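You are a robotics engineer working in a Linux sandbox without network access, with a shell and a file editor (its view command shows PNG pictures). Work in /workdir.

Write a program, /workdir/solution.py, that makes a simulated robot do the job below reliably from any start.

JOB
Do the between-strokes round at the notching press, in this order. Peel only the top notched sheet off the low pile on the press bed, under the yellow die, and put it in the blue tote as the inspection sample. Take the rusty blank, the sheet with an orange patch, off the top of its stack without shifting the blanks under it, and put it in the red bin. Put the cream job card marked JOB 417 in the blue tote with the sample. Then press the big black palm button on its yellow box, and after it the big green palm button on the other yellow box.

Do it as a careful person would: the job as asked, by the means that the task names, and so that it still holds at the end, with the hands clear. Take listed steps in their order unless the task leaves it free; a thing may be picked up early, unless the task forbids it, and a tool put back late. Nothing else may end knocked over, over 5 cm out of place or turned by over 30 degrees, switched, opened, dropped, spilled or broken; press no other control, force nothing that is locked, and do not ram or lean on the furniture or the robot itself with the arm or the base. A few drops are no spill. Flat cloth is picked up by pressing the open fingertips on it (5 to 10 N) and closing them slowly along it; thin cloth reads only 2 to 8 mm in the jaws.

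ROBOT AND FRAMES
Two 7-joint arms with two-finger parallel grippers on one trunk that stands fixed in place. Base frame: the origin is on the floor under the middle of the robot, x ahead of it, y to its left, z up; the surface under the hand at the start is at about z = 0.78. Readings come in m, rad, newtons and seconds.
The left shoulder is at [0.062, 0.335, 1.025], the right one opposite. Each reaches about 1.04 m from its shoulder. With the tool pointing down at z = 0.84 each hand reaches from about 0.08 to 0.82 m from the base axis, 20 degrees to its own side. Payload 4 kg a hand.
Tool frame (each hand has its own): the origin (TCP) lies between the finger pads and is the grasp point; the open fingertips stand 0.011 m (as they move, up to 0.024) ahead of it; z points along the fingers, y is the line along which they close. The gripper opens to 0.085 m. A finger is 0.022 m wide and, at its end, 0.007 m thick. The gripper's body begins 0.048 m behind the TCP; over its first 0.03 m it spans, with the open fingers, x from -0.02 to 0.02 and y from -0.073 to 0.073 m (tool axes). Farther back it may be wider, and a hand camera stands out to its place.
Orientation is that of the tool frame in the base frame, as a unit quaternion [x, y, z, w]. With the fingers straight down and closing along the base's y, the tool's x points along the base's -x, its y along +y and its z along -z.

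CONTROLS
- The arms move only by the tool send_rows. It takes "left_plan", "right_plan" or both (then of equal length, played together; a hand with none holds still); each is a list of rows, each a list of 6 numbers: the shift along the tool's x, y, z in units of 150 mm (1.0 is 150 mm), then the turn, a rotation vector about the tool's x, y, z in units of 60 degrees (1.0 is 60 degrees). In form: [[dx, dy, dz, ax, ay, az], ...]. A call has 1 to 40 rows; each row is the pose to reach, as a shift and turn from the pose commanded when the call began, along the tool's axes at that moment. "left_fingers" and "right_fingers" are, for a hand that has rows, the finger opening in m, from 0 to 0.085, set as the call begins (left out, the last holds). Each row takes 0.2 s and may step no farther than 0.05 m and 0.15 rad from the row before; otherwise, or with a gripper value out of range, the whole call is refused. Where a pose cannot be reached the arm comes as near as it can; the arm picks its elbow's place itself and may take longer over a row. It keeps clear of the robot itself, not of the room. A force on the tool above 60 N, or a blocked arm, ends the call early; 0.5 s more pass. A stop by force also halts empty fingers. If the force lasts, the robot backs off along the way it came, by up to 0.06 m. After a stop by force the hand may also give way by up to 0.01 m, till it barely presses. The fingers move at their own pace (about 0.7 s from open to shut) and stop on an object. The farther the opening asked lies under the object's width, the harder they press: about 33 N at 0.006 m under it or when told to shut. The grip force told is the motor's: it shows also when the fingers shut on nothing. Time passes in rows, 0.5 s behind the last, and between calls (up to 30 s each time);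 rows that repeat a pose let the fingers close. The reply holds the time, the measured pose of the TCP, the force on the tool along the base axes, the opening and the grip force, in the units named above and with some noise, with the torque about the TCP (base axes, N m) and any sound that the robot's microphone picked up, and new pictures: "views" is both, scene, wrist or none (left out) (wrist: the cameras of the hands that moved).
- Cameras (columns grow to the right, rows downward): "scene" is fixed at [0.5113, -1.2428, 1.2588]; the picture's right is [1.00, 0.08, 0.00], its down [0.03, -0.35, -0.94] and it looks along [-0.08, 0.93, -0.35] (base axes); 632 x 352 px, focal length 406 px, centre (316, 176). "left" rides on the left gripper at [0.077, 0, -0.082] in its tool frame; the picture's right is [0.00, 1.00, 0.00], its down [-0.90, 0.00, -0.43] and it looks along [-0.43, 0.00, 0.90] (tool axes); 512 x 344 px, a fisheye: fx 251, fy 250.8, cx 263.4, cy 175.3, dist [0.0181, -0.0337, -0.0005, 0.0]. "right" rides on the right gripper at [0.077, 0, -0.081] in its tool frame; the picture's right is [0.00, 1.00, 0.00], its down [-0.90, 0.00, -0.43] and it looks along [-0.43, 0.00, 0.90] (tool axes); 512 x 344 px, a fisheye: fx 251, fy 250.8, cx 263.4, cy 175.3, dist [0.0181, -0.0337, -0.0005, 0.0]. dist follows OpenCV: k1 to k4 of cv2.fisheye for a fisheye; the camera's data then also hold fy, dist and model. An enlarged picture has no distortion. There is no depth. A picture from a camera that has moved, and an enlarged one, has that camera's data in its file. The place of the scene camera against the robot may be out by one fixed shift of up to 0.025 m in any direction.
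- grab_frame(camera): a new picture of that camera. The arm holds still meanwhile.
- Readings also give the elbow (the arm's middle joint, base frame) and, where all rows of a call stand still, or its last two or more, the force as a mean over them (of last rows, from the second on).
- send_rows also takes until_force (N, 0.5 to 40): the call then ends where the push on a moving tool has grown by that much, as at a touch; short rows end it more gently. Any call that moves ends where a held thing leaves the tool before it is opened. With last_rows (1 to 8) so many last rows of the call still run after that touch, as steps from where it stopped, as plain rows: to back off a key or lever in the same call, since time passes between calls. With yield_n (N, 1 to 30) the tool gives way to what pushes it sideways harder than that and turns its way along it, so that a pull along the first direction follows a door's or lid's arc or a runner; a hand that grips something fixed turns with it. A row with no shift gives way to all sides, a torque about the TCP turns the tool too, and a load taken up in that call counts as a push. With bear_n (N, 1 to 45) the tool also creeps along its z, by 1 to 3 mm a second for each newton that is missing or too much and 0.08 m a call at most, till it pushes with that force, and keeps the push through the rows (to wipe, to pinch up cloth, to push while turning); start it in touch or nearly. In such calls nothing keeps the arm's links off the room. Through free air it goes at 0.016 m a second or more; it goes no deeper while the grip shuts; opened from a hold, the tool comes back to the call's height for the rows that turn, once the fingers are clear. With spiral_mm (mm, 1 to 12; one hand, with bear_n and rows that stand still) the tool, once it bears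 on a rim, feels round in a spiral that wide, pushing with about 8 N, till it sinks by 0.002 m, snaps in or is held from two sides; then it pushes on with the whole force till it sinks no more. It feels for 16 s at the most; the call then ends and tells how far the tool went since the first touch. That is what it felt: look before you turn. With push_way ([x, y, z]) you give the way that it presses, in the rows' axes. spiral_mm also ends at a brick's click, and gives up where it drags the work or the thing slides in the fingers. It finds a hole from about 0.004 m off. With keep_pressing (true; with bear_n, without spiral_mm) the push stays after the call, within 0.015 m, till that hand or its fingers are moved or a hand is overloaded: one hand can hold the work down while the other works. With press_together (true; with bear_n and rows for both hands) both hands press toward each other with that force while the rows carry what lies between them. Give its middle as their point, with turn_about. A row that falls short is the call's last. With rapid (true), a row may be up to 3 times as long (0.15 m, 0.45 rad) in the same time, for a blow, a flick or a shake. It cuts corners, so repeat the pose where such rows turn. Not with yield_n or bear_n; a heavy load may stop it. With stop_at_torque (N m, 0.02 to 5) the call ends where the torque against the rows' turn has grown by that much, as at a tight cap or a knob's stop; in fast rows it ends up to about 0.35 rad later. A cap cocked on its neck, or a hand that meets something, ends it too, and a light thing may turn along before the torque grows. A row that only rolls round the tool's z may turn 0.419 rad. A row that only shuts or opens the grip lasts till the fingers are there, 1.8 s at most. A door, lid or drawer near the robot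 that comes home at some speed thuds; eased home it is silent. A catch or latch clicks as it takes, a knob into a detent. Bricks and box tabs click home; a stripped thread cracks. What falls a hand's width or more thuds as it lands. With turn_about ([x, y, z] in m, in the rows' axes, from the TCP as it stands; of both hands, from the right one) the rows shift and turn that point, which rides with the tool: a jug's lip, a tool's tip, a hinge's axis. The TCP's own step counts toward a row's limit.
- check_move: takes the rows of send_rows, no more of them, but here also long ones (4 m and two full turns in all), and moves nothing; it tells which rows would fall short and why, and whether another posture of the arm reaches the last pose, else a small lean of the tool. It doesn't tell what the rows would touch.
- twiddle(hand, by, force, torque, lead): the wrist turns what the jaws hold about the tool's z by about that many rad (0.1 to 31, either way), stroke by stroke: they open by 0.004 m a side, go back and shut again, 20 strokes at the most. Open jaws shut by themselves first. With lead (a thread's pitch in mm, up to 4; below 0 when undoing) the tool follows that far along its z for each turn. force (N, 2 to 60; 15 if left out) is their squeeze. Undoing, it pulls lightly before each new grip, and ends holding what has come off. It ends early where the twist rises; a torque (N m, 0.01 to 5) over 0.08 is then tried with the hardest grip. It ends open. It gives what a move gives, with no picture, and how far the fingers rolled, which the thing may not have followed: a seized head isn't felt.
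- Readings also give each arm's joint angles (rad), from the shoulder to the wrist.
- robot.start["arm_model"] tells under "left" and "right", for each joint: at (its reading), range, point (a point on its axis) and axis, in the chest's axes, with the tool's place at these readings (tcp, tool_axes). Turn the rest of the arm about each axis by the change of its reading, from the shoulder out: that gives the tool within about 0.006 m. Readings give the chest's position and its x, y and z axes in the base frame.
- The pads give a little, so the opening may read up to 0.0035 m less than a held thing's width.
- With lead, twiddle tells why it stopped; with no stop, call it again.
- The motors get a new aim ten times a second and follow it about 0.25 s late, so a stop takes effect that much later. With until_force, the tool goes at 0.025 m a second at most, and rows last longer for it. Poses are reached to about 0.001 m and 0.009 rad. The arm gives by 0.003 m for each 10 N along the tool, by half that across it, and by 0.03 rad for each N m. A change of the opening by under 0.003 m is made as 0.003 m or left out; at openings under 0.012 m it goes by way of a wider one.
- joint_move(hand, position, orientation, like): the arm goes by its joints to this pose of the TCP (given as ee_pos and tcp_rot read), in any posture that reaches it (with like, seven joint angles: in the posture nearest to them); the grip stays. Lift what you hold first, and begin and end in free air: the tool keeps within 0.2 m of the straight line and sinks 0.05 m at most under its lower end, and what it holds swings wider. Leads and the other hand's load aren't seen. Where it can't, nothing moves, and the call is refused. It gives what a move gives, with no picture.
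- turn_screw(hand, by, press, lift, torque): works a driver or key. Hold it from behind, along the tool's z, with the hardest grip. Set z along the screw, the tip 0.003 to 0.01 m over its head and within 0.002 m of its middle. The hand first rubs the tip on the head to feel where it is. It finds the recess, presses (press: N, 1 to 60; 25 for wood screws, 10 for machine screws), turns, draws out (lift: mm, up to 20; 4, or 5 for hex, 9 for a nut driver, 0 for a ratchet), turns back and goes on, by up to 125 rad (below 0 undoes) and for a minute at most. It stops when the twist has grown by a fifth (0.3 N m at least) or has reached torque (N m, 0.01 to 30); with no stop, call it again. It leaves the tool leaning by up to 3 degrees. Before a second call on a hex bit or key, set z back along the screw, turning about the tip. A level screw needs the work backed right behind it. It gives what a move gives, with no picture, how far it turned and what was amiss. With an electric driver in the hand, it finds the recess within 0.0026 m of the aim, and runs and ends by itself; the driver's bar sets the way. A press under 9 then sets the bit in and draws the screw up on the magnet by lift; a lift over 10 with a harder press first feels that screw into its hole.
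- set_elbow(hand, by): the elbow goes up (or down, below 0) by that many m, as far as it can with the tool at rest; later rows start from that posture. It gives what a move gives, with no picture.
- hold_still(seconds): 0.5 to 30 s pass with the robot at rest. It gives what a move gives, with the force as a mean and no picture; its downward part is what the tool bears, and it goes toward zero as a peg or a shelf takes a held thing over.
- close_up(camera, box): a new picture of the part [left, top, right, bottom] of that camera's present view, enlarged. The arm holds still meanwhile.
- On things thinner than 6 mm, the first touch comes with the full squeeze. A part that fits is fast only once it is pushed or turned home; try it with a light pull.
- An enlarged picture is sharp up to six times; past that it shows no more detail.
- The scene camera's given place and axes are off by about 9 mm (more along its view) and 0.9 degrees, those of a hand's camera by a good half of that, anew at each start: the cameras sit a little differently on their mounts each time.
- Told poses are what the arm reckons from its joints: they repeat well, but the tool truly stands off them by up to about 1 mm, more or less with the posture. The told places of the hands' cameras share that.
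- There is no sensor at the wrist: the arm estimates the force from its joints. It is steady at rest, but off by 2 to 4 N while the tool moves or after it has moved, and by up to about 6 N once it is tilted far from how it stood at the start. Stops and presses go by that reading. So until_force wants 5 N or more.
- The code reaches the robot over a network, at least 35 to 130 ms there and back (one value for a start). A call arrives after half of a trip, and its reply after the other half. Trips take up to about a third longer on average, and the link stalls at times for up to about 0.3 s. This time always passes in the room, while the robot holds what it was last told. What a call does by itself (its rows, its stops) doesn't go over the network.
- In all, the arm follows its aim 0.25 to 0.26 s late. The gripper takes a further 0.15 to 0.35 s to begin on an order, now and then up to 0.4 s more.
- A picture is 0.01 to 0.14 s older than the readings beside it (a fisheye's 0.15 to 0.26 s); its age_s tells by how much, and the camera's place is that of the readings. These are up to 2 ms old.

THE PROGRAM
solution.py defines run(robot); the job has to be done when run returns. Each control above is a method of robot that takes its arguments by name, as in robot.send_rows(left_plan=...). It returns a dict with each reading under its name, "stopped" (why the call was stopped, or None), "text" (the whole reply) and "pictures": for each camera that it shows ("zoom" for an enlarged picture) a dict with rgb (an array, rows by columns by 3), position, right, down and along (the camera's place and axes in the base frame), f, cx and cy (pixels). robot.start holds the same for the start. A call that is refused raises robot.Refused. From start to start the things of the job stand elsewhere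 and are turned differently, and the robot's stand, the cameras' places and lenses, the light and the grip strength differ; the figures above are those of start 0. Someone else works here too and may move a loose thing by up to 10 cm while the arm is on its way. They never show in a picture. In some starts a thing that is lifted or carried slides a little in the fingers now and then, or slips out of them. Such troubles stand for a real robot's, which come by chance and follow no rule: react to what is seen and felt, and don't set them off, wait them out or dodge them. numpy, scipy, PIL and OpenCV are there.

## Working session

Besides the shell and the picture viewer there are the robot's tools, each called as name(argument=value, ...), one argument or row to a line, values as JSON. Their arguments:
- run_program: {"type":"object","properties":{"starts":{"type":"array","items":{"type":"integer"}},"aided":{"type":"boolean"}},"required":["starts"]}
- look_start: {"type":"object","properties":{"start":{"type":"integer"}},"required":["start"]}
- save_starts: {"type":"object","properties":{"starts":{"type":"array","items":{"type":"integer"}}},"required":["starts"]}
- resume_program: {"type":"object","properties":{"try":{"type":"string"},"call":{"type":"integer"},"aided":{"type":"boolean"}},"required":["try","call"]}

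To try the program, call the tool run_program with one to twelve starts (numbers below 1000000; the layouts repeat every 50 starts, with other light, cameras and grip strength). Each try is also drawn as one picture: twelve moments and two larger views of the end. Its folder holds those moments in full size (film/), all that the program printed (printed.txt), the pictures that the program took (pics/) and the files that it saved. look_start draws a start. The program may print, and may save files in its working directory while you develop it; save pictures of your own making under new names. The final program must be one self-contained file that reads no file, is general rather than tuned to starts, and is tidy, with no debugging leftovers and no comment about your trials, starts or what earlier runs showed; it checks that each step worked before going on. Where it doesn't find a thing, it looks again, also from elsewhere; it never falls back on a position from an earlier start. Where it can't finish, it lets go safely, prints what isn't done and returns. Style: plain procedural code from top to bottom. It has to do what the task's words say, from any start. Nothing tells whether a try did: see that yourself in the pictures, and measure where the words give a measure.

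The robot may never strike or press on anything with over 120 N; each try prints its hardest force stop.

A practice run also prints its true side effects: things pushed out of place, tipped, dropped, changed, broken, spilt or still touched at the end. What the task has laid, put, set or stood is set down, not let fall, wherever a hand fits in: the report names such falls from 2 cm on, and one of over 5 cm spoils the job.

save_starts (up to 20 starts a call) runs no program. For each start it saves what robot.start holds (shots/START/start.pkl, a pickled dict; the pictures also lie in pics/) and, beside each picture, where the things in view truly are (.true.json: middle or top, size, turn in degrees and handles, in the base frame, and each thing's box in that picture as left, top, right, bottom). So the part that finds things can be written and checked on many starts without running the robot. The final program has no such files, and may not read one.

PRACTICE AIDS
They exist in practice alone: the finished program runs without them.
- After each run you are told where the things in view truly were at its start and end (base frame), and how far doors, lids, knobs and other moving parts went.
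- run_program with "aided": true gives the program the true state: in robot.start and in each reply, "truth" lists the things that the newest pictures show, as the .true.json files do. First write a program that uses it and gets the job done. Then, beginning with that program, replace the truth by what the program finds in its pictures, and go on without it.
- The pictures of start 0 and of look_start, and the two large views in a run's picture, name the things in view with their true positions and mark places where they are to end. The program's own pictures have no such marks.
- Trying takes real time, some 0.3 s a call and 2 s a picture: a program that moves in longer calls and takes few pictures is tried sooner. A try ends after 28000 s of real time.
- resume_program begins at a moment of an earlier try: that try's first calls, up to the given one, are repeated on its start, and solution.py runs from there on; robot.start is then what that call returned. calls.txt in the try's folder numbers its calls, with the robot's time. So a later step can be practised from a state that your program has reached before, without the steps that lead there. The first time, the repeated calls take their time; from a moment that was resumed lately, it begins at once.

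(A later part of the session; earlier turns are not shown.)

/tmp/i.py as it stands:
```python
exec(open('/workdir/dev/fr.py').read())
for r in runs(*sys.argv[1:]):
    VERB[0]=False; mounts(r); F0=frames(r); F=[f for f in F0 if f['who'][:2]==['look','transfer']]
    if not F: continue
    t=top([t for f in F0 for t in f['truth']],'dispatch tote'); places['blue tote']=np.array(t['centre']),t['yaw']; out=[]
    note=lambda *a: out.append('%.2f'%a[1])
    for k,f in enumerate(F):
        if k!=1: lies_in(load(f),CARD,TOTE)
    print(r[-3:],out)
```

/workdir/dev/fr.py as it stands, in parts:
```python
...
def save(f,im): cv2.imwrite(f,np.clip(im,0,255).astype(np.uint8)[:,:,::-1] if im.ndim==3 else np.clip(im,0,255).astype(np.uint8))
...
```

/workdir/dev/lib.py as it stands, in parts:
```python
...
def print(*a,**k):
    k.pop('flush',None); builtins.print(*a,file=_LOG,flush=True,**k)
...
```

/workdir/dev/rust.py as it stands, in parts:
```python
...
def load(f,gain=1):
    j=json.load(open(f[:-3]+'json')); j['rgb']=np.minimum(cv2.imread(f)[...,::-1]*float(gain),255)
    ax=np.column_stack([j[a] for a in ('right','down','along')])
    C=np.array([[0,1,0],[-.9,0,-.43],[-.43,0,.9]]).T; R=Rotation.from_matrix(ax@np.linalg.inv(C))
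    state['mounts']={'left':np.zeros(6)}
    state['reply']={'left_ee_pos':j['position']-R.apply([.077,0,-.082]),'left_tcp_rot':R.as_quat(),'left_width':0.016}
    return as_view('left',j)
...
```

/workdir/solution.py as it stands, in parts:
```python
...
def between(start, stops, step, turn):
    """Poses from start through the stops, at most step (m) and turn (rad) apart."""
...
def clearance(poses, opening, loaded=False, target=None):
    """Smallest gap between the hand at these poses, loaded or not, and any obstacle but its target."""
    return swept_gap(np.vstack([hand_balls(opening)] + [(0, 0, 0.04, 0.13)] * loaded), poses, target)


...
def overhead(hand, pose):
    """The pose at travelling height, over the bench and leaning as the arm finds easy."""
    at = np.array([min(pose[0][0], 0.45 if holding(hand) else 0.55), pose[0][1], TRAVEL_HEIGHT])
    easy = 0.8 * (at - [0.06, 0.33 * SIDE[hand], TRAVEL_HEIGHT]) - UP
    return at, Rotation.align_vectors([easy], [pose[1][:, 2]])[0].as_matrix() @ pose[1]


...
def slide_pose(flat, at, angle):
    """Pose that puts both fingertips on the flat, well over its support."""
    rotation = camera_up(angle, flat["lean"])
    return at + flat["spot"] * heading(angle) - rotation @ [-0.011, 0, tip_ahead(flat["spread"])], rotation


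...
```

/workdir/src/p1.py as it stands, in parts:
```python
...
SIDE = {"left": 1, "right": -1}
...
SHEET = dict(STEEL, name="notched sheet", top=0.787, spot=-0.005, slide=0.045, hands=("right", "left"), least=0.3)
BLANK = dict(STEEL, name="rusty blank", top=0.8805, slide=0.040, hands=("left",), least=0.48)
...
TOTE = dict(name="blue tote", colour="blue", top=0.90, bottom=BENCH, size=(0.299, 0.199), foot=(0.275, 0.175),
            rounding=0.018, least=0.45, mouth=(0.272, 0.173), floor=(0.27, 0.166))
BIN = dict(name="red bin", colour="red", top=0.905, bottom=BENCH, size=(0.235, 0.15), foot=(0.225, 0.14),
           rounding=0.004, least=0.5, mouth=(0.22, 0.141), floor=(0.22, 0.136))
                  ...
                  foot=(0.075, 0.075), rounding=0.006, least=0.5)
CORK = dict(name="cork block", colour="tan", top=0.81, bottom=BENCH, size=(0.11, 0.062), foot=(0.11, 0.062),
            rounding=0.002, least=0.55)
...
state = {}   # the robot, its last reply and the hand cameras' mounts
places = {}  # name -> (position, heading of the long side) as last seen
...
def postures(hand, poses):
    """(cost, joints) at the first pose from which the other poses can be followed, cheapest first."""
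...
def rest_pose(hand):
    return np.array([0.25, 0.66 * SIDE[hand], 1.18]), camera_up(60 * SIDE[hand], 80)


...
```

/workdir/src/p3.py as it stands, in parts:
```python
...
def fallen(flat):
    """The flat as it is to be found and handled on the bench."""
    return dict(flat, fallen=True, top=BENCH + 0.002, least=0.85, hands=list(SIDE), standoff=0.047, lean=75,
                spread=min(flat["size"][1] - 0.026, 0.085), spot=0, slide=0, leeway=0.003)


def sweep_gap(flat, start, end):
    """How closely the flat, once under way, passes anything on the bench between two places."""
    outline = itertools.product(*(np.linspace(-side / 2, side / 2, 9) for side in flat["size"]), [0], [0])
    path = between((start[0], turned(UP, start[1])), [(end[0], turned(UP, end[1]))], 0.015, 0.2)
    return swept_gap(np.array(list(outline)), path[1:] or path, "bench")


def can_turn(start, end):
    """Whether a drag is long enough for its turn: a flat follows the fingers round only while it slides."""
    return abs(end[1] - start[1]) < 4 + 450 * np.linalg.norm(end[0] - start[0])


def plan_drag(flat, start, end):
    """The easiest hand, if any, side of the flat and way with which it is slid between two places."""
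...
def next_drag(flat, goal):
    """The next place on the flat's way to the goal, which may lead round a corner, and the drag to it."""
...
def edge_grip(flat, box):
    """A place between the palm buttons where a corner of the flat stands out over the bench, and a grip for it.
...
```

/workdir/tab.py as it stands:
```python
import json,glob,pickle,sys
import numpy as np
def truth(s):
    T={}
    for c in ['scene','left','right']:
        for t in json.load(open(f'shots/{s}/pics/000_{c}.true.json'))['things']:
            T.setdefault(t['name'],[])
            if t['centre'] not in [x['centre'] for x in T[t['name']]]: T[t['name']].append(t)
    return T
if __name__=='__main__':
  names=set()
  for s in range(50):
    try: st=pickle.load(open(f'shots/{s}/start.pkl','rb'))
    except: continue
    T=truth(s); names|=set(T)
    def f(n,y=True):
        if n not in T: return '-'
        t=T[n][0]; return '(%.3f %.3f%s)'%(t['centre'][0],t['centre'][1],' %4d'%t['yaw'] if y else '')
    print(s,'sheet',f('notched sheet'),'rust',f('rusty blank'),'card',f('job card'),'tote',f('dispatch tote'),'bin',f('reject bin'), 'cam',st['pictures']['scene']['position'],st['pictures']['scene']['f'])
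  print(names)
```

View /workdir/runs/080_start1058/film.png

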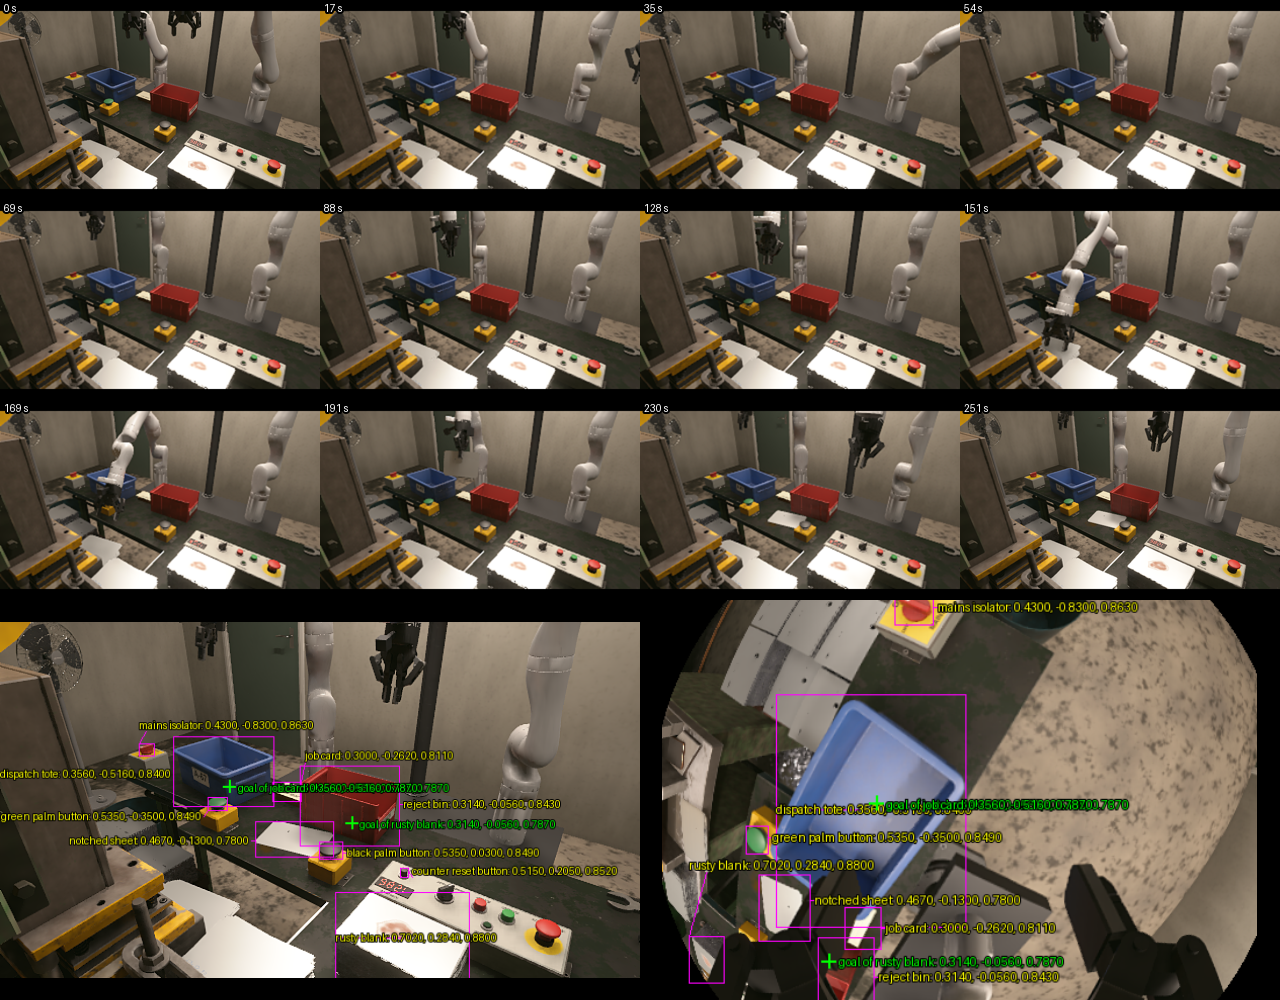

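View /workdir/runs/080_start1056/film.png

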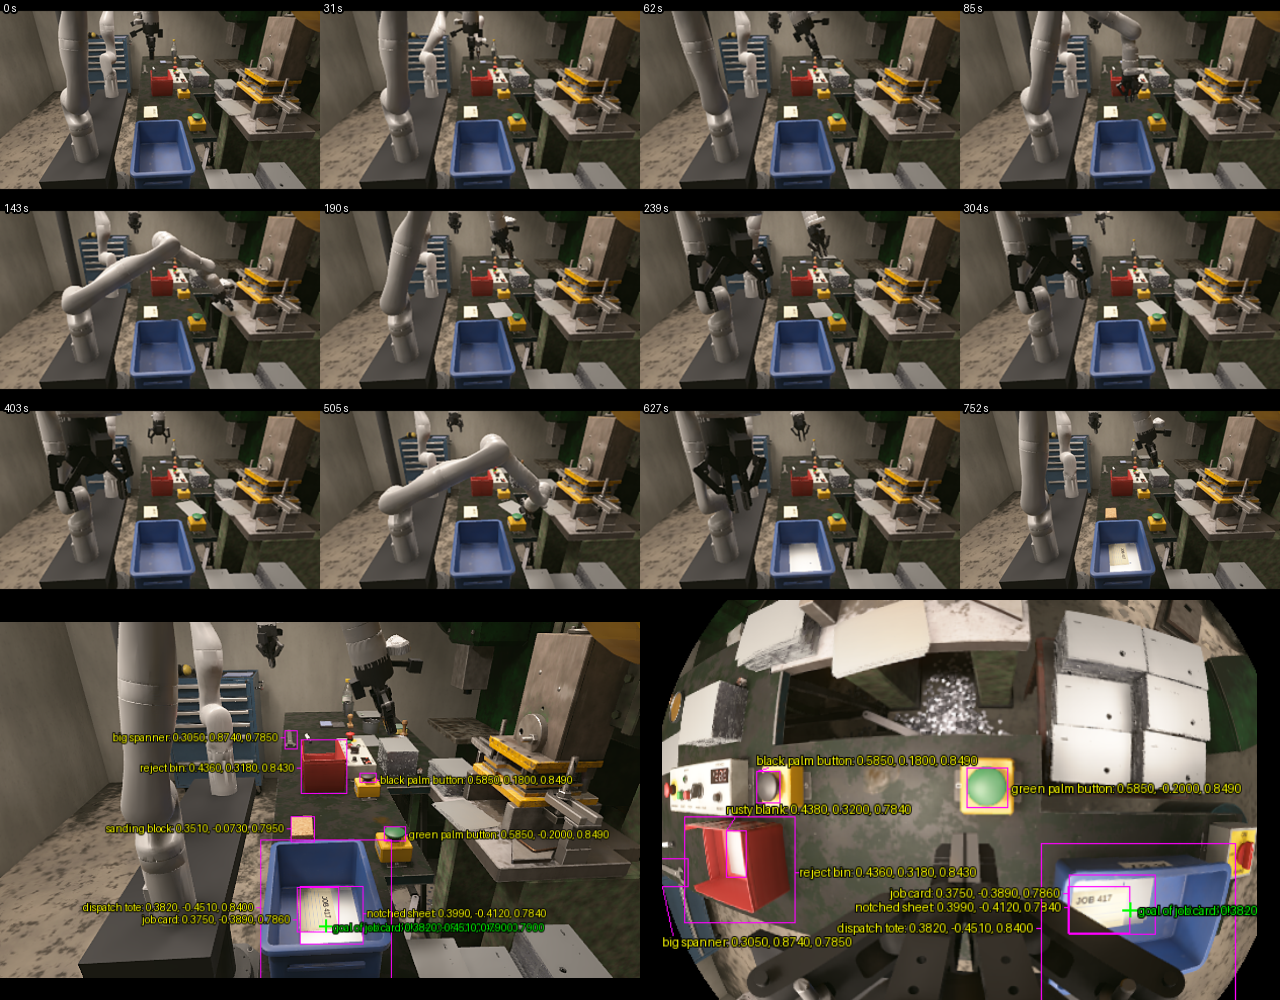

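```bash
cd /workdir; cat runs/080_start1058/calls.txt | cut -c1-220 | tail -55; ls runs/080_start1058/pics | tail -12
```

```text
53 131.6 s send_rows
54 132.6 s hold_still
55 132.7 s grab_frame
56 135.7 s send_rows
57 138.3 s send_rows
58 139.4 s send_rows
59 143.0 s send_rows
60 143.9 s send_rows
61 145.5 s send_rows
62 146.5 s hold_still
63 146.6 s grab_frame
64 148.9 s send_rows
65 151.2 s send_rows
66 152.6 s send_rows
67 154.3 s send_rows
68 155.5 s send_rows
69 157.0 s send_rows
70 158.1 s hold_still
71 158.1 s grab_frame
72 160.4 s send_rows
73 163.0 s send_rows
74 164.1 s send_rows
75 165.6 s send_rows
76 166.7 s send_rows
77 168.2 s send_rows
78 169.3 s hold_still
79 169.3 s grab_frame
80 175.2 s send_rows
81 176.9 s send_rows
82 179.2 s send_rows
83 180.3 s send_rows
84 181.8 s send_rows
85 185.8 s send_rows
86 190.7 s send_rows
87 191.6 s send_rows
88 193.8 s joint_move
89 204.7 s joint_move
90 207.1 s send_rows
91 208.1 s hold_still
92 208.2 s grab_frame
93 209.6 s hold_still
94 209.6 s grab_frame
95 217.0 s send_rows
96 220.1 s joint_move
97 221.2 s hold_still
98 221.2 s grab_frame
99 229.8 s joint_move
100 230.9 s hold_still
101 230.9 s grab_frame
102 239.3 s joint_move
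103 240.3 s hold_still
104 240.4 s grab_frame
105 250.0 s joint_move
106 251.1 s hold_still
107 251.1 s grab_frame
114_right.json
114_right.png
116_right.json
116_right.png
121_left.json
121_left.png
125_left.json
125_left.png
128_left.json
128_left.png
132_left.json
132_left.png
```

```bash
cd /workdir; python - <<'E'
from PIL import Image
import glob
fs=sorted(glob.glob('runs/080_start1058/pics/*.png'))[-6:]
print(fs)
ims=[Image.open(f) for f in fs]
W=Image.new('RGB',(512*3,344*2))
for i,m in enumerate(ims): W.paste(m,(512*(i%3),344*(i//3)))
W.save('/tmp/m1058.png')
E
cat src/shim.py; ls dev; cat dev/pe.sh dev/lg.sh
```

```text
['runs/080_start1058/pics/114_right.png', 'runs/080_start1058/pics/116_right.png', 'runs/080_start1058/pics/121_left.png', 'runs/080_start1058/pics/125_left.png', 'runs/080_start1058/pics/128_left.png', 'runs/080_start1058/pics/132_left.png']


import builtins as _b, json as _json, sys as _sys
np.set_printoptions(precision=4, suppress=True, linewidth=200)
_LOG = open("log.txt", "w")
def note(*a): _b.print(*a, file=_LOG, flush=True)
_call = call
_N = [0]; _TRUTH = {}; _LAST = {}; _SEEN = {}
def call(control, **a):
    f = _sys._getframe(1); chain = []
    while f and f.f_code.co_name != "run": chain.append(f.f_code.co_name); f = f.f_back
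    try: r = _call(control, **a)
    except Exception as e:
        note("   REFUSED", control, str(e)[:200]); raise
    _N[0] += 1
    if control == "hold_still": return r
    h = a.get("hand") or a.get("camera") or ("left" if "left_plan" in a else "right")
    if h not in SIDE: h = "right"
    heard = [l for l in r["text"].split("\n") if l.startswith("heard")]
    note("%3d %5.1f %s %-10s" % (_N[0], r["clock"], h[0], control[:10]), "<".join(chain[:3]), np.array(r[h + "_ee_pos"]), "F", np.array(r[h + "_wrist_force"]), "w", r[h + "_width"], r[h + "_grip_force"],
         np.array(r[h + "_joint angles"]).round(1) if control == "joint_move" else "", (r["stopped"] or "").split(": ")[-1][:28], *heard)
    if "truth" in r and 0.0003 < r[h + "_width"] < 0.005:
        p, R = tool(h); ts = [t for t in r["truth"] if t["name"] in ("job card", "notched sheet", "rusty blank")]
        if ts:
            t = min(ts, key=lambda t: np.linalg.norm(t["centre"] - p)); note("      HELD", t["name"], (R.T @ (t["centre"] - p)).round(3))
    if "truth" in r: _SEEN.update({(t["name"], round(t["centre"][2], 2) if 0 else 0): t for t in sorted(r["truth"], key=lambda t: t["centre"][2])})
    if "truth" in r and control in ("grab_frame", "close_up"):
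        _TRUTH[_N[0]] = dict(who=chain[:4], truth=r["truth"]); _json.dump(_TRUTH, open("truth.json", "w"))
        for n in ("dispatch tote", "reject bin", "job card", "notched sheet", "rusty blank", "sanding block"):
            ts = [t for t in r["truth"] if t["name"] == n]
            if ts:
                t = max(ts, key=lambda t: t["centre"][2])
                if n in _LAST and np.linalg.norm(np.subtract(t["centre"], _LAST[n])) > 0.003: note("      TRUE", n, t["centre"], t["yaw"], "tilt", t["tilt"])
                _LAST[n] = t["centre"]
    return r

_remember = remember
def remember(name, at, angle):
    _remember(name, at, angle)
    t = _SEEN.get(({"blue tote": "dispatch tote", "red bin": "reject bin", "black": "black palm button", "green": "green palm button"}.get(name, name), 0))
    if t: note("      ERR", name, (1000 * (at - t["centre"])[:2]).round(1), round((angle - t.get("yaw", angle) + 45) % 90 - 45, 1))
after.sh
blk.py
coll.py
cp.py
e1.py
e10.py
e11.py
e12.py
e13.py
e2.py
e3.py
e4.py
e5.py
e6.py
e7.py
e8.py
e9.py
fr.py
ft.py
grid.py
held.sh
kin.py
lg.sh
lib.py
mk.sh
mont.py
offline.py
pe.sh
pk.sh
plan.py
resume.py
rust.py
sl.py
steps.py
study.py
t4.py
td.sh
under.py
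#!/bin/bash
# perception lines of a run
grep -E "^(MOUNT|QUALITY|EDGES|IN BOX|GRIP|PUT|FAILED|TROUBLE)|ERR|REFUSED|TRUE" /workdir/runs/$1/log.txt | sed 's/np.float64//g; s/\(\.[0-9][0-9][0-9]\)[0-9]*/\1/g; s/  */ /g; s/\[ /[/g' | awk '/^(QUALITY|EDGES)/{printf "%s", $0; next} {print}' | sed "s/QUALITY/Q/g; s/ERR [a-z ]*/ERR /; s/'//g" | cut -c1-170
#!/bin/bash
# usage: lg.sh run from to
sed -n "${2:-1},${3:-999}p" /workdir/runs/$1/log.txt | sed 's/send_rows  send</ /; s/grab_frame/PIC/; s/joint_move swing</J /; s/stopped in row.*force on.*/FORCE/; s/np.float64//g; s/  */ /g; s/\[ /[/g' | cut -c1-190
```

View /tmp/m1058.png

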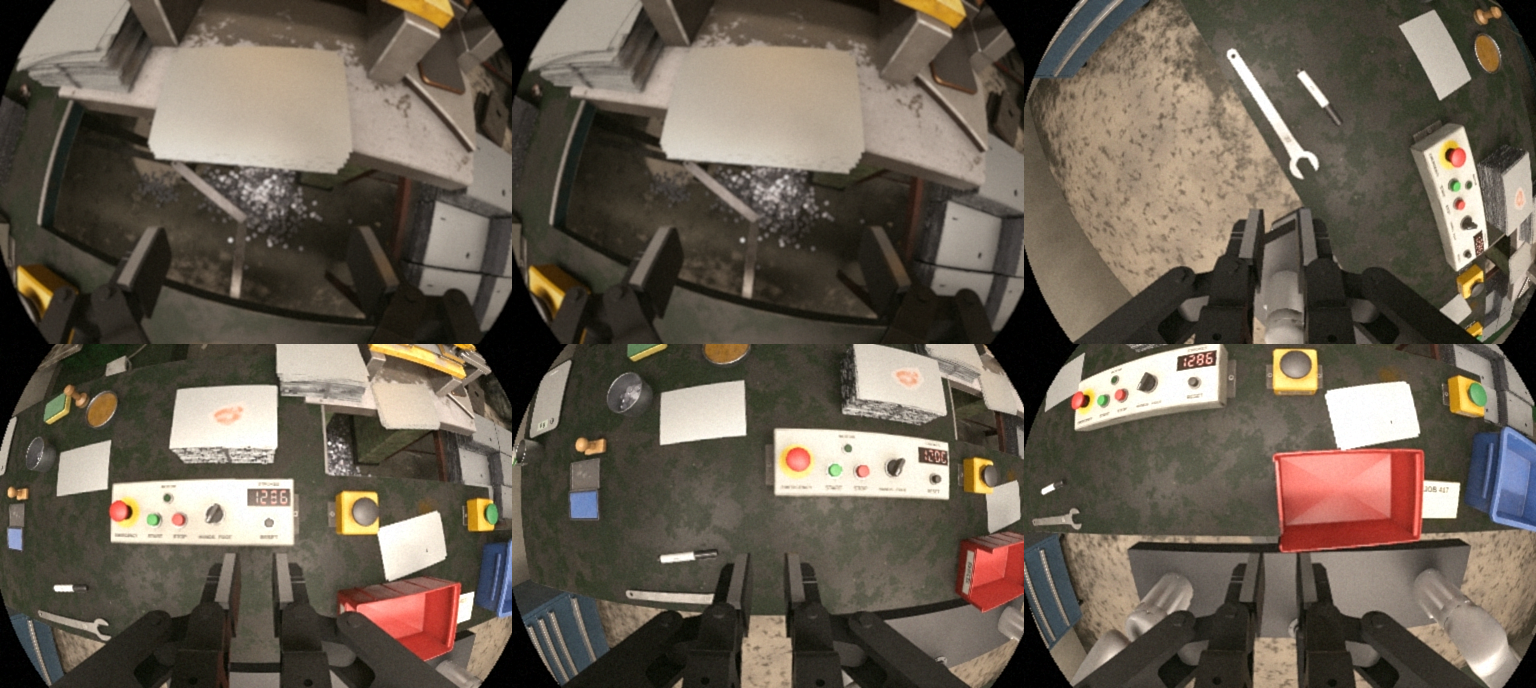

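```bash
cd /workdir; cat dev/ft.py; echo ------; cat dev/lib.py; echo -----; cat dev/offline.py | head -60; ls shots | head -80 | tr '\n' ' '
```

```text
import re,sys,glob,numpy as np
for d in sorted(sum([glob.glob(f'/workdir/runs/{p}*/log.txt') for p in sys.argv[1:]],[])):
    L=open(d).read().replace('np.float64','').split('\n')
    F=[i for i,l in enumerate(L) if l.startswith('FETCH')]
    for k,i in enumerate(F):
        v=[float(x) for x in re.findall(r'-?\d+\.?\d*',L[i])]
        if len(v)<12: continue
        s,g,t=v[0:4],v[4:8],v[8:12]
        end=F[k+1] if k+1<len(F) else min(i+30,len(L))
        tr=[l for l in L[i:end] if 'TRUE' in l and re.search('notched|rusty|job',l)]
        out=''
        if tr:
            w=[float(x) for x in re.findall(r'-?\d+\.?\d*',tr[0])]
            out='%s miss %3.0f mm turned %4.0f'%(tr[0].split()[1][:3],1000*np.hypot(w[0]-t[0],w[1]-t[1]),(w[3]-s[3]+90)%180-90)
        print(d.split('/')[3],'dist %3.0f ask %4.0f'%(1000*np.hypot(t[0]-s[0],t[1]-s[1]),t[3]-s[3]),'goal' if np.allclose(g,t) else 'stop',L[i].split()[-2:],out)
------
import numpy as np, cv2, pickle
from scipy.spatial.transform import Rotation as Rot
np.set_printoptions(precision=4, suppress=True, linewidth=150)
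S = {}
def unit(v):
    v=np.asarray(v,float); return v/np.linalg.norm(v)
def frame(z, y):
    z=unit(z); y=np.asarray(y,float); y=unit(y-z*(y@z)); return np.column_stack([np.cross(y,z),y,z])
def rot(axis,deg): return Rot.from_rotvec(unit(axis)*np.radians(deg)).as_matrix()
DOWN=frame([0,0,-1],[0,1,0])
def init(robot):
    S['robot']=robot; S['r']=robot.start
def pose(h):
    r=S['r']; return np.array(r[h+'_ee_pos']), Rot.from_quat(r[h+'_tcp_rot']).as_matrix()
def force(h): return np.array(S['r'][h+'_wrist_force'])
def rows_for(p0,R0,way,step,turn):
    rows=[]; p,R=p0,R0
    for q,Q in way:
        q=np.asarray(q,float); Q=R if Q is None else Q
        rv=Rot.from_matrix(R.T@Q).as_rotvec()
        n=max(1,int(np.ceil(max(np.linalg.norm(q-p)/step,np.linalg.norm(rv)/turn))))
        for i in range(1,n+1):
            rows.append((p+(q-p)*i/n, R@Rot.from_rotvec(rv*i/n).as_matrix()))
        p,R=q,Q
    return rows
def rel(p0,R0,poses):
    return [[float(x) for x in list(R0.T@(p-p0)/0.15)+list(Rot.from_matrix(R0.T@R).as_rotvec()/np.radians(60))] for p,R in poses]
def go(h,way,step=0.04,turn=0.12,fingers=None,hold=0,**kw):
    p0,R0=pose(h); poses=rows_for(p0,R0,way,step,turn); poses+= [poses[-1]]*hold
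    while poses:
        p0,R0=pose(h)
        n=0
        while n<min(40,len(poses)) and np.linalg.norm(Rot.from_matrix(R0.T@poses[n][1]).as_rotvec())<2.6: n+=1
        a={h+'_plan':rel(p0,R0,poses[:n])}; a.update(kw)
        if fingers is not None: a[h+'_fingers']=float(fingers)
        S['r']=r=S['robot'].send_rows(**a); poses=poses[n:]
        if r['stopped']: break
    p,R=pose(h)
    print('go',h,'t=%.1f'%r['clock'],p,'err %.1fmm'%(1000*np.linalg.norm(p-np.array(way[-1][0]))),'F',force(h),'w',r[h+'_width'],r[h+'_grip_force'],'stop',r['stopped'],flush=True)
    return r
def grab(c):
    r=S['robot'].grab_frame(camera=c); S['last']=r; return r['pictures'][c]
def zoom(c,box):
    r=S['robot'].close_up(camera=c,box=[int(b) for b in box]); S['last']=r; return r['pictures']['zoom']
def project(pic,P):
    P=np.atleast_2d(P)-np.array(pic['position'])
    x,y,z=P@np.array(pic['right']),P@np.array(pic['down']),P@np.array(pic['along'])
    if pic.get('model')=='fisheye':
        r=np.hypot(x,y)+1e-12; t=np.arctan2(r,z); k=pic['dist']
        d=t*(1+k[0]*t**2+k[1]*t**4+k[2]*t**6+k[3]*t**8)/r
        return np.column_stack([pic['cx']+pic['f']*x*d,pic['cy']+pic['fy']*y*d])
    return np.column_stack([pic['cx']+pic['f']*x/z,pic['cy']+pic.get('fy',pic['f'])*y/z])
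def zoom_at(c,pic,P,half):
    u,v=project(pic,P)[0]; H,W=np.array(pic['rgb']).shape[:2]; hv=half*H/W
    u=np.clip(u,half,W-half); v=np.clip(v,hv,H-hv)
    return zoom(c,[u-half,v-hv,u+half,v+hv])
def thing(name,r=None):
    r=r or S['robot'].start
    t=r['truth']; t=t['things'] if isinstance(t,dict) else t
    return [x for x in t if x['name']==name]
Z=np.array([0,0,1.0])
def tip_ahead(w):
    y=0.037-(0.0852-w)/2
    return 0.011+np.sqrt(0.0575**2-y*y)-np.sqrt(0.0575**2-0.037**2)
def hdir(deg): return np.array([np.cos(np.radians(deg)),np.sin(np.radians(deg)),0])
def pitched(u,deg,roll):
    t=np.radians(deg); z=np.cos(t)*u-np.sin(t)*Z
    R=frame(z,np.cross(u,Z))      # camera on top
    return R@rot([0,0,1],roll)
def show(names,cam='scene',at=None,half=70):
    if at is not None: zoom_at(cam,S['robot'].start['pictures']['scene'],at,half)
    else: grab(cam)
    for n in names:
        for t in thing(n,S['last']): print('   TRUE',n,t['centre'],t.get('yaw'),'tilt',t.get('tilt'),t.get('foot_top_z'))
def joints(h): return np.array(S['r'][h+'_joint angles'])
import builtins
_LOG=open('log.txt','w')
def print(*a,**k):
    k.pop('flush',None); builtins.print(*a,file=_LOG,flush=True,**k)
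def pile(name,cam,r=None):
    if r is None: grab(cam); r=S['last']
    ts=sorted([t for n in name for t in thing(n,r)],key=lambda t:-(t['centre'][2]+sum(t['foot_top_z'])))
    print('   PILE',' | '.join('%.3f %.3f %.3f %d'%(*t['centre'],t['yaw']) for t in ts))
    return ts
-----
import sys,pickle,types,time
sys.path.insert(0,'/workdir')
from tab import truth
exec(''.join(open('/workdir/src/'+f).read() for f in ['p1.py','p2_truth.py','p3.py']))
note=lambda *a:None
for s in map(int,sys.argv[1:]) if sys.argv[1:] else range(50):
    st=pickle.load(open(f'/workdir/shots/{s}/start.pkl','rb')); state.update(robot=types.SimpleNamespace(start=st),reply=dict(st)); places.clear()
    for h in SIDE: state['reply'][h+'_joint angles']=postures(h,[rest_pose(h)])[0][1]
    T={'truth':[t for v in truth(s).values() for t in v]}
    for n in ["blue tote","red bin","black","green","job card","notched sheet","rusty blank"]: from_truth(n,T)
    if 'black' not in places: places['black']=(places['notched sheet'][0]+[-0.284,0.183,0.07],0)
    out=[]; t0=time.time()
    for flat,box in ((SHEET,TOTE),(BLANK,BIN),(CARD,TOTE)):
        o=plan_grips(flat,box,flat['hands'],flat['edges'],flat['slide'])
        if not o: out.append('NONE'); continue
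        c,g,_=o[0]; p=plan_placings(g,box)[0]; c-=p[0]
        out.append('%s%4d p%d s%3d o%3d r%2d c%.1f>t%d f%d c%.1f'%(g['hand'][0],g['angle'],g['pitch'],g['skew'],g['offset']*1000,g['roll'],c,p[3],p[1]['roll']!=g['roll'],p[0]))
    print('%2d'%s,' | '.join(out),'%.0fs'%(time.time()-t0),flush=True)
0 1 10 1041 11 12 13 14 15 16 17 18 19 2 20 21 22 23 24 25 26 27 28 29 3 30 31 32 33 34 35 36 37 38 39 4 40 41 42 43 44 45 46 47 48 49 5 6 7 8 9 
```

```bash
cd /workdir; cat > dev/f1058.py <<'E'
import sys,pickle,types,time
exec(''.join(open('/workdir/src/'+f).read() for f in ['p1.py','p2a.py','p2b.py','p3.py']))
note=lambda *a:None
np.set_printoptions(precision=4,suppress=True)
st=pickle.load(open('/workdir/shots/8/start.pkl','rb')); state.update(robot=types.SimpleNamespace(start=st),reply=dict(st))
for h in SIDE: state['reply'][h+'_joint angles']=postures(h,[rest_pose(h)])[0][1]
A=np.array
places.update({'black':(A([0.535,0.03,0.835]),0),'green':(A([0.535,-0.35,0.835]),0),'blue tote':(A([0.356,-0.516,0.9]),82),
 'red bin':(A([0.314,-0.056,0.905]),-86),'cork block':(A([0.3,-0.262,0.81]),-90),'notched sheet':(A([0.467,-0.13,0.782]),-77)})
flat=fallen(SHEET)
goal,grip=edge_grip(flat,TOTE)
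start=places[flat['name']]
print(start,goal,grip)
print('gap start',sweep_gap(flat,start,start),'goal',sweep_gap(flat,goal,goal),'direct',sweep_gap(flat,start,goal),can_turn(start,goal),plan_drag(flat,start,goal) is not None)
try: print(next_drag(flat,goal)[0])
except Exception as e: print(e)
E
python dev/f1058.py
```

```text
(array([ 0.467, -0.13 ,  0.782]), -77) (array([ 0.5714, -0.133 ,  0.782 ]), -60) {'hand': 'right', 'angle': 120, 'length': 0.185, 'width': 0.12, 'depth': 0.033, 'hold': 0.033, 'pitch': 49, 'roll': -1, 'skew': -20, 'offset': -0.024, 'home': array([ 0.5714, -0.133 ,  0.782 ])}
gap start -0.0012661678192417841 goal 0.01061215847095586 direct -0.0018060146456449003 True False
the fallen notched sheet cannot be slid to the bench's edge
```

```bash
cd /workdir; cat >> dev/f1058.py <<'E'
for side in (0,90,180,270):
    ends=[slide_pose(flat,at,angle+side) for at,angle in (start,goal)]
    print(side,[round(clearance([e],flat['spread'],target='bench'),4) for e in ends],[len(postures(h,[overhead(h,ends[0]),*ends])) for h in SIDE])
for lean in (60,65,70,75,82,90):
  for spread in (0.085,0.06,0.04):
    f=dict(flat,lean=lean,spread=spread)
    out=[]
    for side in (0,90,180,270):
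        ends=[slide_pose(f,at,angle+side) for at,angle in (start,goal)]
        out.append((round(clearance(between(ends[0],ends,0.02,0.2),spread,target='bench'),4),[len(postures(h,[overhead(h,ends[0]),*ends]))>0 for h in SIDE]))
    print(lean,spread,out)
E
python dev/f1058.py | sed 's/np.float64//g'; cmp solution.py backup/final_079.py && echo same
```

```text
(array([ 0.467, -0.13 ,  0.782]), -77) (array([ 0.5714, -0.133 ,  0.782 ]), -60) {'hand': 'right', 'angle': 120, 'length': 0.185, 'width': 0.12, 'depth': 0.033, 'hold': 0.033, 'pitch': 49, 'roll': -1, 'skew': -20, 'offset': -0.024, 'home': array([ 0.5714, -0.133 ,  0.782 ])}
gap start -0.0012661678192417841 goal 0.01061215847095586 direct -0.0018060146456449003 True False
the fallen notched sheet cannot be slid to the bench's edge
0 [(-0.0048), (0.0446)] [40, 37]
90 [(-0.0147), (0.0519)] [43, 45]
180 [(-0.004), (0.0569)] [0, 38]
270 [(-0.0149), (0.0475)] [30, 12]
60 0.085 [((-0.0067), [True, True]), ((-0.0248), [True, True]), ((-0.0017), [False, True]), ((0.0189), [False, True])]
60 0.06 [((-0.0056), [True, True]), ((-0.0243), [True, True]), ((0.0082), [False, True]), ((0.0246), [False, True])]
60 0.04 [((-0.0042), [True, True]), ((-0.026), [True, True]), ((0.0088), [False, True]), ((0.0274), [False, True])]
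65 0.085 [((-0.0061), [True, True]), ((-0.0276), [True, True]), ((-0.0025), [False, True]), ((0.0072), [False, True])]
65 0.06 [((-0.0044), [True, True]), ((-0.0243), [True, True]), ((0.0055), [False, True]), ((0.0124), [False, True])]
65 0.04 [((-0.0031), [True, True]), ((-0.0228), [True, True]), ((0.0066), [False, True]), ((0.0151), [False, True])]
70 0.085 [((-0.0054), [True, True]), ((-0.022), [True, True]), ((-0.0032), [False, True]), ((-0.0043), [True, True])]
70 0.06 [((-0.0032), [True, True]), ((-0.0247), [True, True]), ((0.0042), [False, True]), ((0.0002), [True, True])]
70 0.04 [((-0.0018), [True, True]), ((-0.0259), [True, True]), ((0.0053), [False, True]), ((0.0028), [True, True])]
75 0.085 [((-0.0048), [True, True]), ((-0.0147), [True, True]), ((-0.004), [False, True]), ((-0.0149), [True, True])]
75 0.06 [((-0.0019), [True, True]), ((-0.0167), [True, True]), ((0.0028), [False, True]), ((-0.012), [True, True])]
75 0.04 [((-0.0006), [True, True]), ((-0.0176), [True, True]), ((0.0039), [False, True]), ((-0.0096), [True, True])]
82 0.085 [((-0.0038), [True, True]), ((-0.0036), [True, True]), ((-0.005), [True, True]), ((-0.0236), [True, True])]
82 0.06 [((-0.0), [True, True]), ((-0.0047), [True, True]), ((0.0009), [True, True]), ((-0.0247), [True, True])]
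82 0.04 [((0.0012), [True, True]), ((-0.0052), [True, True]), ((0.002), [True, True]), ((-0.0245), [True, True])]
90 0.085 [((-0.0027), [True, True]), ((0.0099), [True, True]), ((-0.0062), [True, True]), ((-0.0252), [True, True])]
90 0.06 [((0.0021), [True, True]), ((0.0099), [True, True]), ((-0.0013), [True, True]), ((-0.0252), [True, True])]
90 0.04 [((0.0033), [True, True]), ((0.0099), [True, True]), ((-0.0001), [True, True]), ((-0.0252), [True, True])]
same
```

```bash
cd /workdir; for i in 10 11 12 13 14; do echo "--- t$i"; cat src/t$i.py; done; cat tab.py; cat src/p2_truth.py; grep -n "note(" src/p*.py | cut -c1-170
```

```text
--- t10

_transfer = transfer
def transfer(flat, box):
    if flat is not CARD: return
    _transfer(flat, box)
def press_button(colour):
    if colour == "black": look_from("right", (0.32, -places["job card"][0][1], 1.17, 0, 80))
--- t11

_transfer = transfer
def transfer(flat, box):
    if flat is not CARD: return
    _transfer(flat, box)
def press_button(colour):
    if colour == "black": look_from("right", (0.32, -places["job card"][0][1], 1.17, 0, 80))
_take_deeper = take_deeper
_ON = [0]
_call2 = call
def call(control, **a):
    r = _call2(control, **a)
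    if _ON[0] == 1:
        p, R = tool("right")
        for t in r["truth"]:
            if t["name"] == "job card": note("      CARDAT", (R.T @ (t["centre"] - p)).round(4), t["tilt"])
    return r
def take_deeper(grip):
    if _ON[0]: return _take_deeper(grip)
    _ON[0] = 1
    hand, way = grip["hand"], standing_way(grip, grip["home"], grip["angle"])
    send(hand, way[:2]); lower(hand, way[2], 0.019, 0.002)
    send(hand, [tool(hand)], fingers=0.006, settle=3)
    send(hand, [raised(way[2], 0.017)], step=0.005)
    send(hand, [tool(hand)], fingers=0, settle=3)
    at, angle, length, _ = facing(CARD, grip["angle"])
    send(hand, [raised(way[2], 0.05), way[0], grip_pose(grip, at + heading(angle) * (length / 2 - 0.008) + 0.02 * UP, angle, grip["pitch"])])
    ok = _take_deeper(grip)
    _ON[0] = 2
    return ok
--- t12

_DROPPED = set(); _carry = carry; _transfer = transfer
def carry(flat, grip, box, options):
    """practice only: open the jaws over the bench"""
    if flat["name"] in _DROPPED: return _carry(flat, grip, box, options)
    _DROPPED.add(flat["name"]); hand = grip["hand"]
    rise(hand, -heading(grip["angle"]) * (0.02 if flat is SHEET else 0))
    send(hand, [tool(hand)], fingers=0.012, settle=3)
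    send(hand, [tool(hand)], fingers=0, settle=3)
    note("DROP", flat["name"], tool(hand)[0])
    return False
def transfer(flat, box):
    if flat["name"] in _WHICH:
        try: _transfer(flat, box); note("RECOVERED", flat["name"])
        except RuntimeError as e: note("FAILED", e)
def press_button(colour): pass
_WHICH=["notched sheet"]
--- t13
_transfer = transfer
def transfer(flat, box):
    if flat is SHEET:
        try: _transfer(flat, box); note("RECOVERED", flat["name"])
        except RuntimeError as e: note("FAILED", e); print("FAILED", e)
def press_button(colour): pass
--- t14
def pinch_up(flat, grip):
    hand, (at, angle, length, _) = grip["hand"], facing(flat, grip["angle"])
    way = pinch_way(grip, at, angle)
    move(hand, [raised(tool(hand), 0.04)] + way[:2], fingers=jaw_gape(grip))
    move(hand, way[2:3], step=0.01)
    sink = touch(hand, way[3], 0.003, 0.007) - flat["preload"]
    pressed = raised(way[3], sink)
    send(hand, [pressed], settle=2)
    far_edge, pitch = at + heading(angle) * length / 2, grip["pitch"]
    arc = [grip_pose(grip, far_edge + 0.004 * share * heading(angle) + (1 - share) * sink * UP,
                     angle, pitch * share, pitch) for share in _SHARES]
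    send(hand, arc, start=pressed, fingers=0)
    if holding(hand) and opening(hand) < flat["thickest"]:
        return take_deeper(grip)
    raise RuntimeError("pinch lost")
_SHARES = np.r_[0.02, 0.04, np.arange(1, 8) / 7]
_transfer = transfer
def transfer(flat, box):
    if flat is SHEET:
        try: _transfer(flat, box); note("RECOVERED", flat["name"])
        except RuntimeError as e: note("FAILED", e); print("FAILED", e)
def press_button(colour): pass
import json,glob,pickle,sys
import numpy as np
def truth(s):
    T={}
    for c in ['scene','left','right']:
        for t in json.load(open(f'shots/{s}/pics/000_{c}.true.json'))['things']:
            T.setdefault(t['name'],[])
            if t['centre'] not in [x['centre'] for x in T[t['name']]]: T[t['name']].append(t)
    return T
if __name__=='__main__':
  names=set()
  for s in range(50):
    try: st=pickle.load(open(f'shots/{s}/start.pkl','rb'))
    except: continue
    T=truth(s); names|=set(T)
    def f(n,y=True):
        if n not in T: return '-'
        t=T[n][0]; return '(%.3f %.3f%s)'%(t['centre'][0],t['centre'][1],' %4d'%t['yaw'] if y else '')
    print(s,'sheet',f('notched sheet'),'rust',f('rusty blank'),'card',f('job card'),'tote',f('dispatch tote'),'bin',f('reject bin'), 'cam',st['pictures']['scene']['position'],st['pictures']['scene']['f'])
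  print(names)
TRUE = {"blue tote": "dispatch tote", "red bin": "reject bin", "black": "black palm button", "green": "green palm button"}
def from_truth(name, reply):
    ts = [t for t in reply.get("truth", []) if t["name"] == TRUE.get(name, name)]
    if not ts: return False
    t = max(ts, key=lambda t: t["centre"][2]); c = np.array(t["centre"]); yaw = t.get("yaw", 0) + (90 if name == "red bin" else 0)
    if name in ("black", "green"): c[2] = BUTTON_TOP
    if name == "job card": c[2] += 0.001
    if name in places:
        old = places[name]; yaw = old[1] + (yaw - old[1] + 90) % 180 - 90
        if np.linalg.norm(c - old[0]) > 0.003: note("MOVED", name, old, c, yaw)
    places[name] = c, yaw
    return True
def find_flat(hand, flat, first): from_truth(flat["name"], call("grab_frame", camera=hand))
def find_box(hand, box): from_truth(box["name"], call("grab_frame", camera=hand))
def find_button(hand, colour): from_truth(colour, call("grab_frame", camera=hand))
def survey():
    replies = [state["robot"].start]
    for hand in ("left", "right"):
        s = SIDE[hand]
        for pose in [(np.array([0.42, 0.28 * s, 1.12]), camera_up(90 * s, 85)), (np.array([0.47, 0.22 * s, 1.17]), camera_up(0, 62)),
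                     (np.array([0.42, 0.40 * s, 1.10]), camera_up(-80 * s, 85)), rest_pose(hand)]:
            travel(hand, [pose]); replies.append(call("grab_frame", camera=hand))
    for name in ["blue tote", "red bin", "black", "green", "job card", "notched sheet", "rusty blank"]:
        for r in replies: from_truth(name, r)
src/p2_truth.py:10:        if np.linalg.norm(c - old[0]) > 0.003: note("MOVED", name, old, c, yaw)
src/p2a.py:134:    note("MOUNT", hand, 1000 * mount[:3], np.degrees(mount[3:]), np.sum(np.hypot(*fit.fun[:-6].reshape(-1, 2).T) < 0.001), len(fit.fun) // 2)
src/p2b.py:156:    note("STRAY", contrasts)
src/p2b.py:185:            note("QUALITY", name, _)
src/p2b.py:202:    note("EDGES", contrasts)
src/p2b.py:253:            note("CORK", quality, centre - grip["home"], (side - grip["angle"] + 45) % 90 - 45)
src/p2b.py:276:        note("IN BOX card", np.sum(ink[inner] > 25), np.sum(edge[innermost] > 10))
src/p2b.py:278:    note("IN BOX", cv2.erode(pale, near).sum() * 0.002 ** 2 / np.prod(flat["size"]))
src/p3.py:96:    note("GRIP", best[1] and [best[1][k] for k in "hand angle pitch roll skew offset".split()], best[0])
src/p3.py:311:        note("FETCH", places[name], goal, stop, hand, side)
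src/p3.py:368:        note("PUT", quarter, tilt, held["roll"] == grip["roll"], [round(float(o[0]), 2) for o in options])
src/p3.py:397:            note("TROUBLE", _sys.exc_info()[1])
src/p3.py:510:        note("FAILED", trouble)
```

```bash
cd /workdir; grep -l "FETCH\|fetch" runs/*/log.txt | xargs -n1 dirname | while read d; do echo "$d $(tail -1 $d/printed.txt | cut -c1-90) | $(grep -m1 '^FETCH' $d/log.txt | sed 's/np.float64//g; s/array//g; s/  */ /g' | cut -c1-60)"; done; nproc
```

```text
runs/056_start247 The round is done. | FETCH (([ 0.4194, -0.1777, 0.782 ]), (10.940855662319223)) (
runs/057_start247 The round is done. | FETCH (([ 0.3776, -0.1593, 0.782 ]), (90.0)) (([ 0.5842, -0.
runs/058_start245 The round is done. | 
runs/058_start247 The round is done. | FETCH (([ 0.3826, -0.1616, 0.782 ]), (90.0)) (([ 0.5846, -0.
runs/058_start249 The round is done. | 
runs/058_start251 The round is done. | FETCH (([ 0.4367, -0.154 , 0.782 ]), (63.0)) (([ 0.5901, -0.
runs/058_start252 The round is done. | FETCH (([ 0.3913, -0.0695, 0.782 ]), (90.0)) (([ 0.5846, -0.
runs/058_start253 The round is done. | FETCH (([ 0.3823, -0.0275, 0.782 ]), (90.0)) (([ 0.5842, -0.
runs/058_start255 The round is done. | FETCH (([ 0.3669, -0.2822, 0.782 ]), (90.0)) (([ 0.5846, -0.
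runs/065_start303 Stopped: the job card was not found. Not done: the job card into the blue tote; pressing t | FETCH (([ 0.3739, -0.033 , 0.782 ]), (93.0)) (([ 0.5847, -0.
runs/070_start1047 Stopped: the fallen notched sheet would not slide. Not done: the notched sheet into the bl | FETCH (([ 0.5145, -0.1353, 0.782 ]), 96.0) (([ 0.5742, -0.14
runs/072_start313 The round is done. | FETCH (([ 0.4227, -0.1159, 0.782 ]), 111.0) (([ 0.6275, -0.1
runs/072_start335 The round is done. | FETCH (([0.5149, 0.0363, 0.782 ]), 99.0) (([0.6264, 0.0028, 
runs/072_start337 The round is done. | FETCH (([ 0.5118, -0.1142, 0.782 ]), 93.0) (([ 0.5769, -0.14
runs/072_start347 The round is done. | FETCH (([ 0.5202, -0.1501, 0.782 ]), 96.0) (([ 0.5735, -0.14
runs/072_start348 The round is done. | FETCH (([ 0.552 , -0.1964, 0.782 ]), 99.0) (([ 0.5769, -0.19
runs/073_start320 The round is done. | 
runs/073_start322 The round is done. | FETCH (([ 0.5218, -0.1232, 0.782 ]), 90.0) (([ 0.5802, -0.14
runs/073_start326 The round is done. | FETCH (([ 0.5149, -0.1308, 0.782 ]), 99.0) (([ 0.5784, -0.14
runs/073_start335 The round is done. | 
runs/073_start347 The round is done. | FETCH (([ 0.5318, -0.1104, 0.782 ]), 87.0) (([ 0.5736, -0.14
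runs/073_start348 The round is done. | FETCH (([ 0.5113, -0.1713, 0.782 ]), 99.0) (([ 0.5766, -0.19
runs/074_start241 Stopped: the notched sheet was not found. Not done: the notched sheet into the blue tote;  | 
runs/075_start241 The round is done. | 
runs/077_start191 The round is done. | 
runs/077_start341 The round is done. | 
2
```

```bash
cd /workdir; cat > dev/mc.py <<'E'
import sys,pickle,types,time
sys.path.insert(0,'/workdir')
from tab import truth
SRC=sys.argv[1]
exec(''.join(open(SRC+'/'+f).read() for f in ['p1.py','p2a.py','p2b.py','p3.py']))
note=lambda *a:None
np.set_printoptions(precision=3,suppress=True)
A=np.array
def setup(s):
    st=pickle.load(open(f'/workdir/shots/{s}/start.pkl','rb')); state.update(robot=types.SimpleNamespace(start=st),reply=dict(st)); places.clear()
    for h in SIDE: state['reply'][h+'_joint angles']=postures(h,[rest_pose(h)])[0][1]
    T=truth(s)
    if not all(n in T for n in ('dispatch tote','reject bin','job card')): return None
    if 'black palm button' in T: b=A(T['black palm button'][0]['centre'])
    elif 'green palm button' in T: b=A(T['green palm button'][0]['centre'])+[0,0.38,0]
    else: return None
    b[2]=0.835
    g=lambda n,z,t=0:(A([*T[n][0]['centre'][:2],z]),T[n][0]['yaw']+t)
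    places.update({'black':(b,0),'green':(b-[0,0.38,0],0),'blue tote':g('dispatch tote',0.9),'red bin':g('reject bin',0.905,90),'cork block':g('job card',0.81)})
    return b
res={}
for s in range(int(sys.argv[2]),int(sys.argv[3])):
    b=setup(s)
    if b is None: continue
    rng=np.random.default_rng(s); out=[]
    for thing,box,ymid in ((SHEET,TOTE,-0.18),(SHEET,TOTE,-0.18),(BLANK,BIN,0.2)):
        flat=fallen(thing)
        for _ in range(300):
            p=(A([b[0]+rng.uniform(-0.17,0.0),b[1]+ymid+rng.normal()*0.07,0.782]),90+rng.normal()*20)
            if sweep_gap(flat,p,p)>-0.002: break
        else: out.append('noplace'); continue
        places[flat['name']]=p; t0=time.time()
        try:
            goal,grip=edge_grip(flat,box); stop,drag=next_drag(flat,goal); r='ok' if stop is goal else 'via'
        except RuntimeError as e: r='ROOM' if 'room' in str(e) else 'DRAG'
        res[thing['name'],r]=res.get((thing['name'],r),0)+1
        out.append('%s (%.3f %.3f %.0f) %.0fs'%(r,*(p[0]-b)[:2],p[1],time.time()-t0))
    print(s,' | '.join(out),flush=True)
print(sorted(res.items()))
E
export OMP_NUM_THREADS=1 OPENBLAS_NUM_THREADS=1; (timeout 560 python dev/mc.py backup/src_079 0 25 > /tmp/mcA0.txt & timeout 560 python dev/mc.py backup/src_079 25 50 > /tmp/mcA1.txt; wait); cat /tmp/mcA0.txt /tmp/mcA1.txt
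```

```text
0 DRAG (-0.062 -0.189 103) 51s | ok (-0.011 -0.224 91) 2s | DRAG (-0.140 0.162 84) 132s
1 ok (-0.093 -0.177 84) 2s | ok (-0.083 -0.178 80) 2s | ROOM (-0.137 0.251 80) 4s
2 DRAG (-0.126 -0.217 82) 53s | DRAG (-0.096 -0.235 99) 54s | ROOM (-0.153 0.279 111) 0s
3 DRAG (-0.155 -0.359 98) 57s | ok (-0.134 -0.082 90) 12s | ROOM (-0.168 0.116 112) 3s
4 ok (-0.010 -0.192 123) 2s | ok (-0.034 -0.170 58) 2s | DRAG (-0.140 0.138 77) 55s
5 via (-0.026 -0.186 67) 2s | ok (-0.055 -0.214 76) 2s | DRAG (-0.168 0.182 109) 46s
6 via (-0.106 -0.269 87) 2s | via (-0.149 -0.160 101) 2s | ROOM (-0.149 0.137 74) 4s
7 via (-0.064 -0.159 85) 2s | via (-0.090 -0.146 97) 2s | ROOM (-0.127 0.135 89) 4s
25 DRAG (-0.002 -0.218 135) 55s | via (-0.084 -0.179 51) 7s | DRAG (-0.158 0.151 97) 45s
26 DRAG (-0.062 -0.200 117) 53s | DRAG (-0.140 -0.176 104) 52s | ROOM (-0.129 0.350 89) 4s
27 DRAG (-0.010 -0.213 66) 54s | DRAG (-0.001 -0.157 78) 54s | ROOM (-0.132 0.239 89) 2s
28 via (-0.025 -0.171 85) 2s | ok (-0.112 -0.220 97) 2s | DRAG (-0.155 0.322 57) 158s
29 ROOM (-0.103 -0.183 101) 0s | ROOM (-0.115 0.029 96) 0s | ROOM (-0.162 0.172 125) 0s
```

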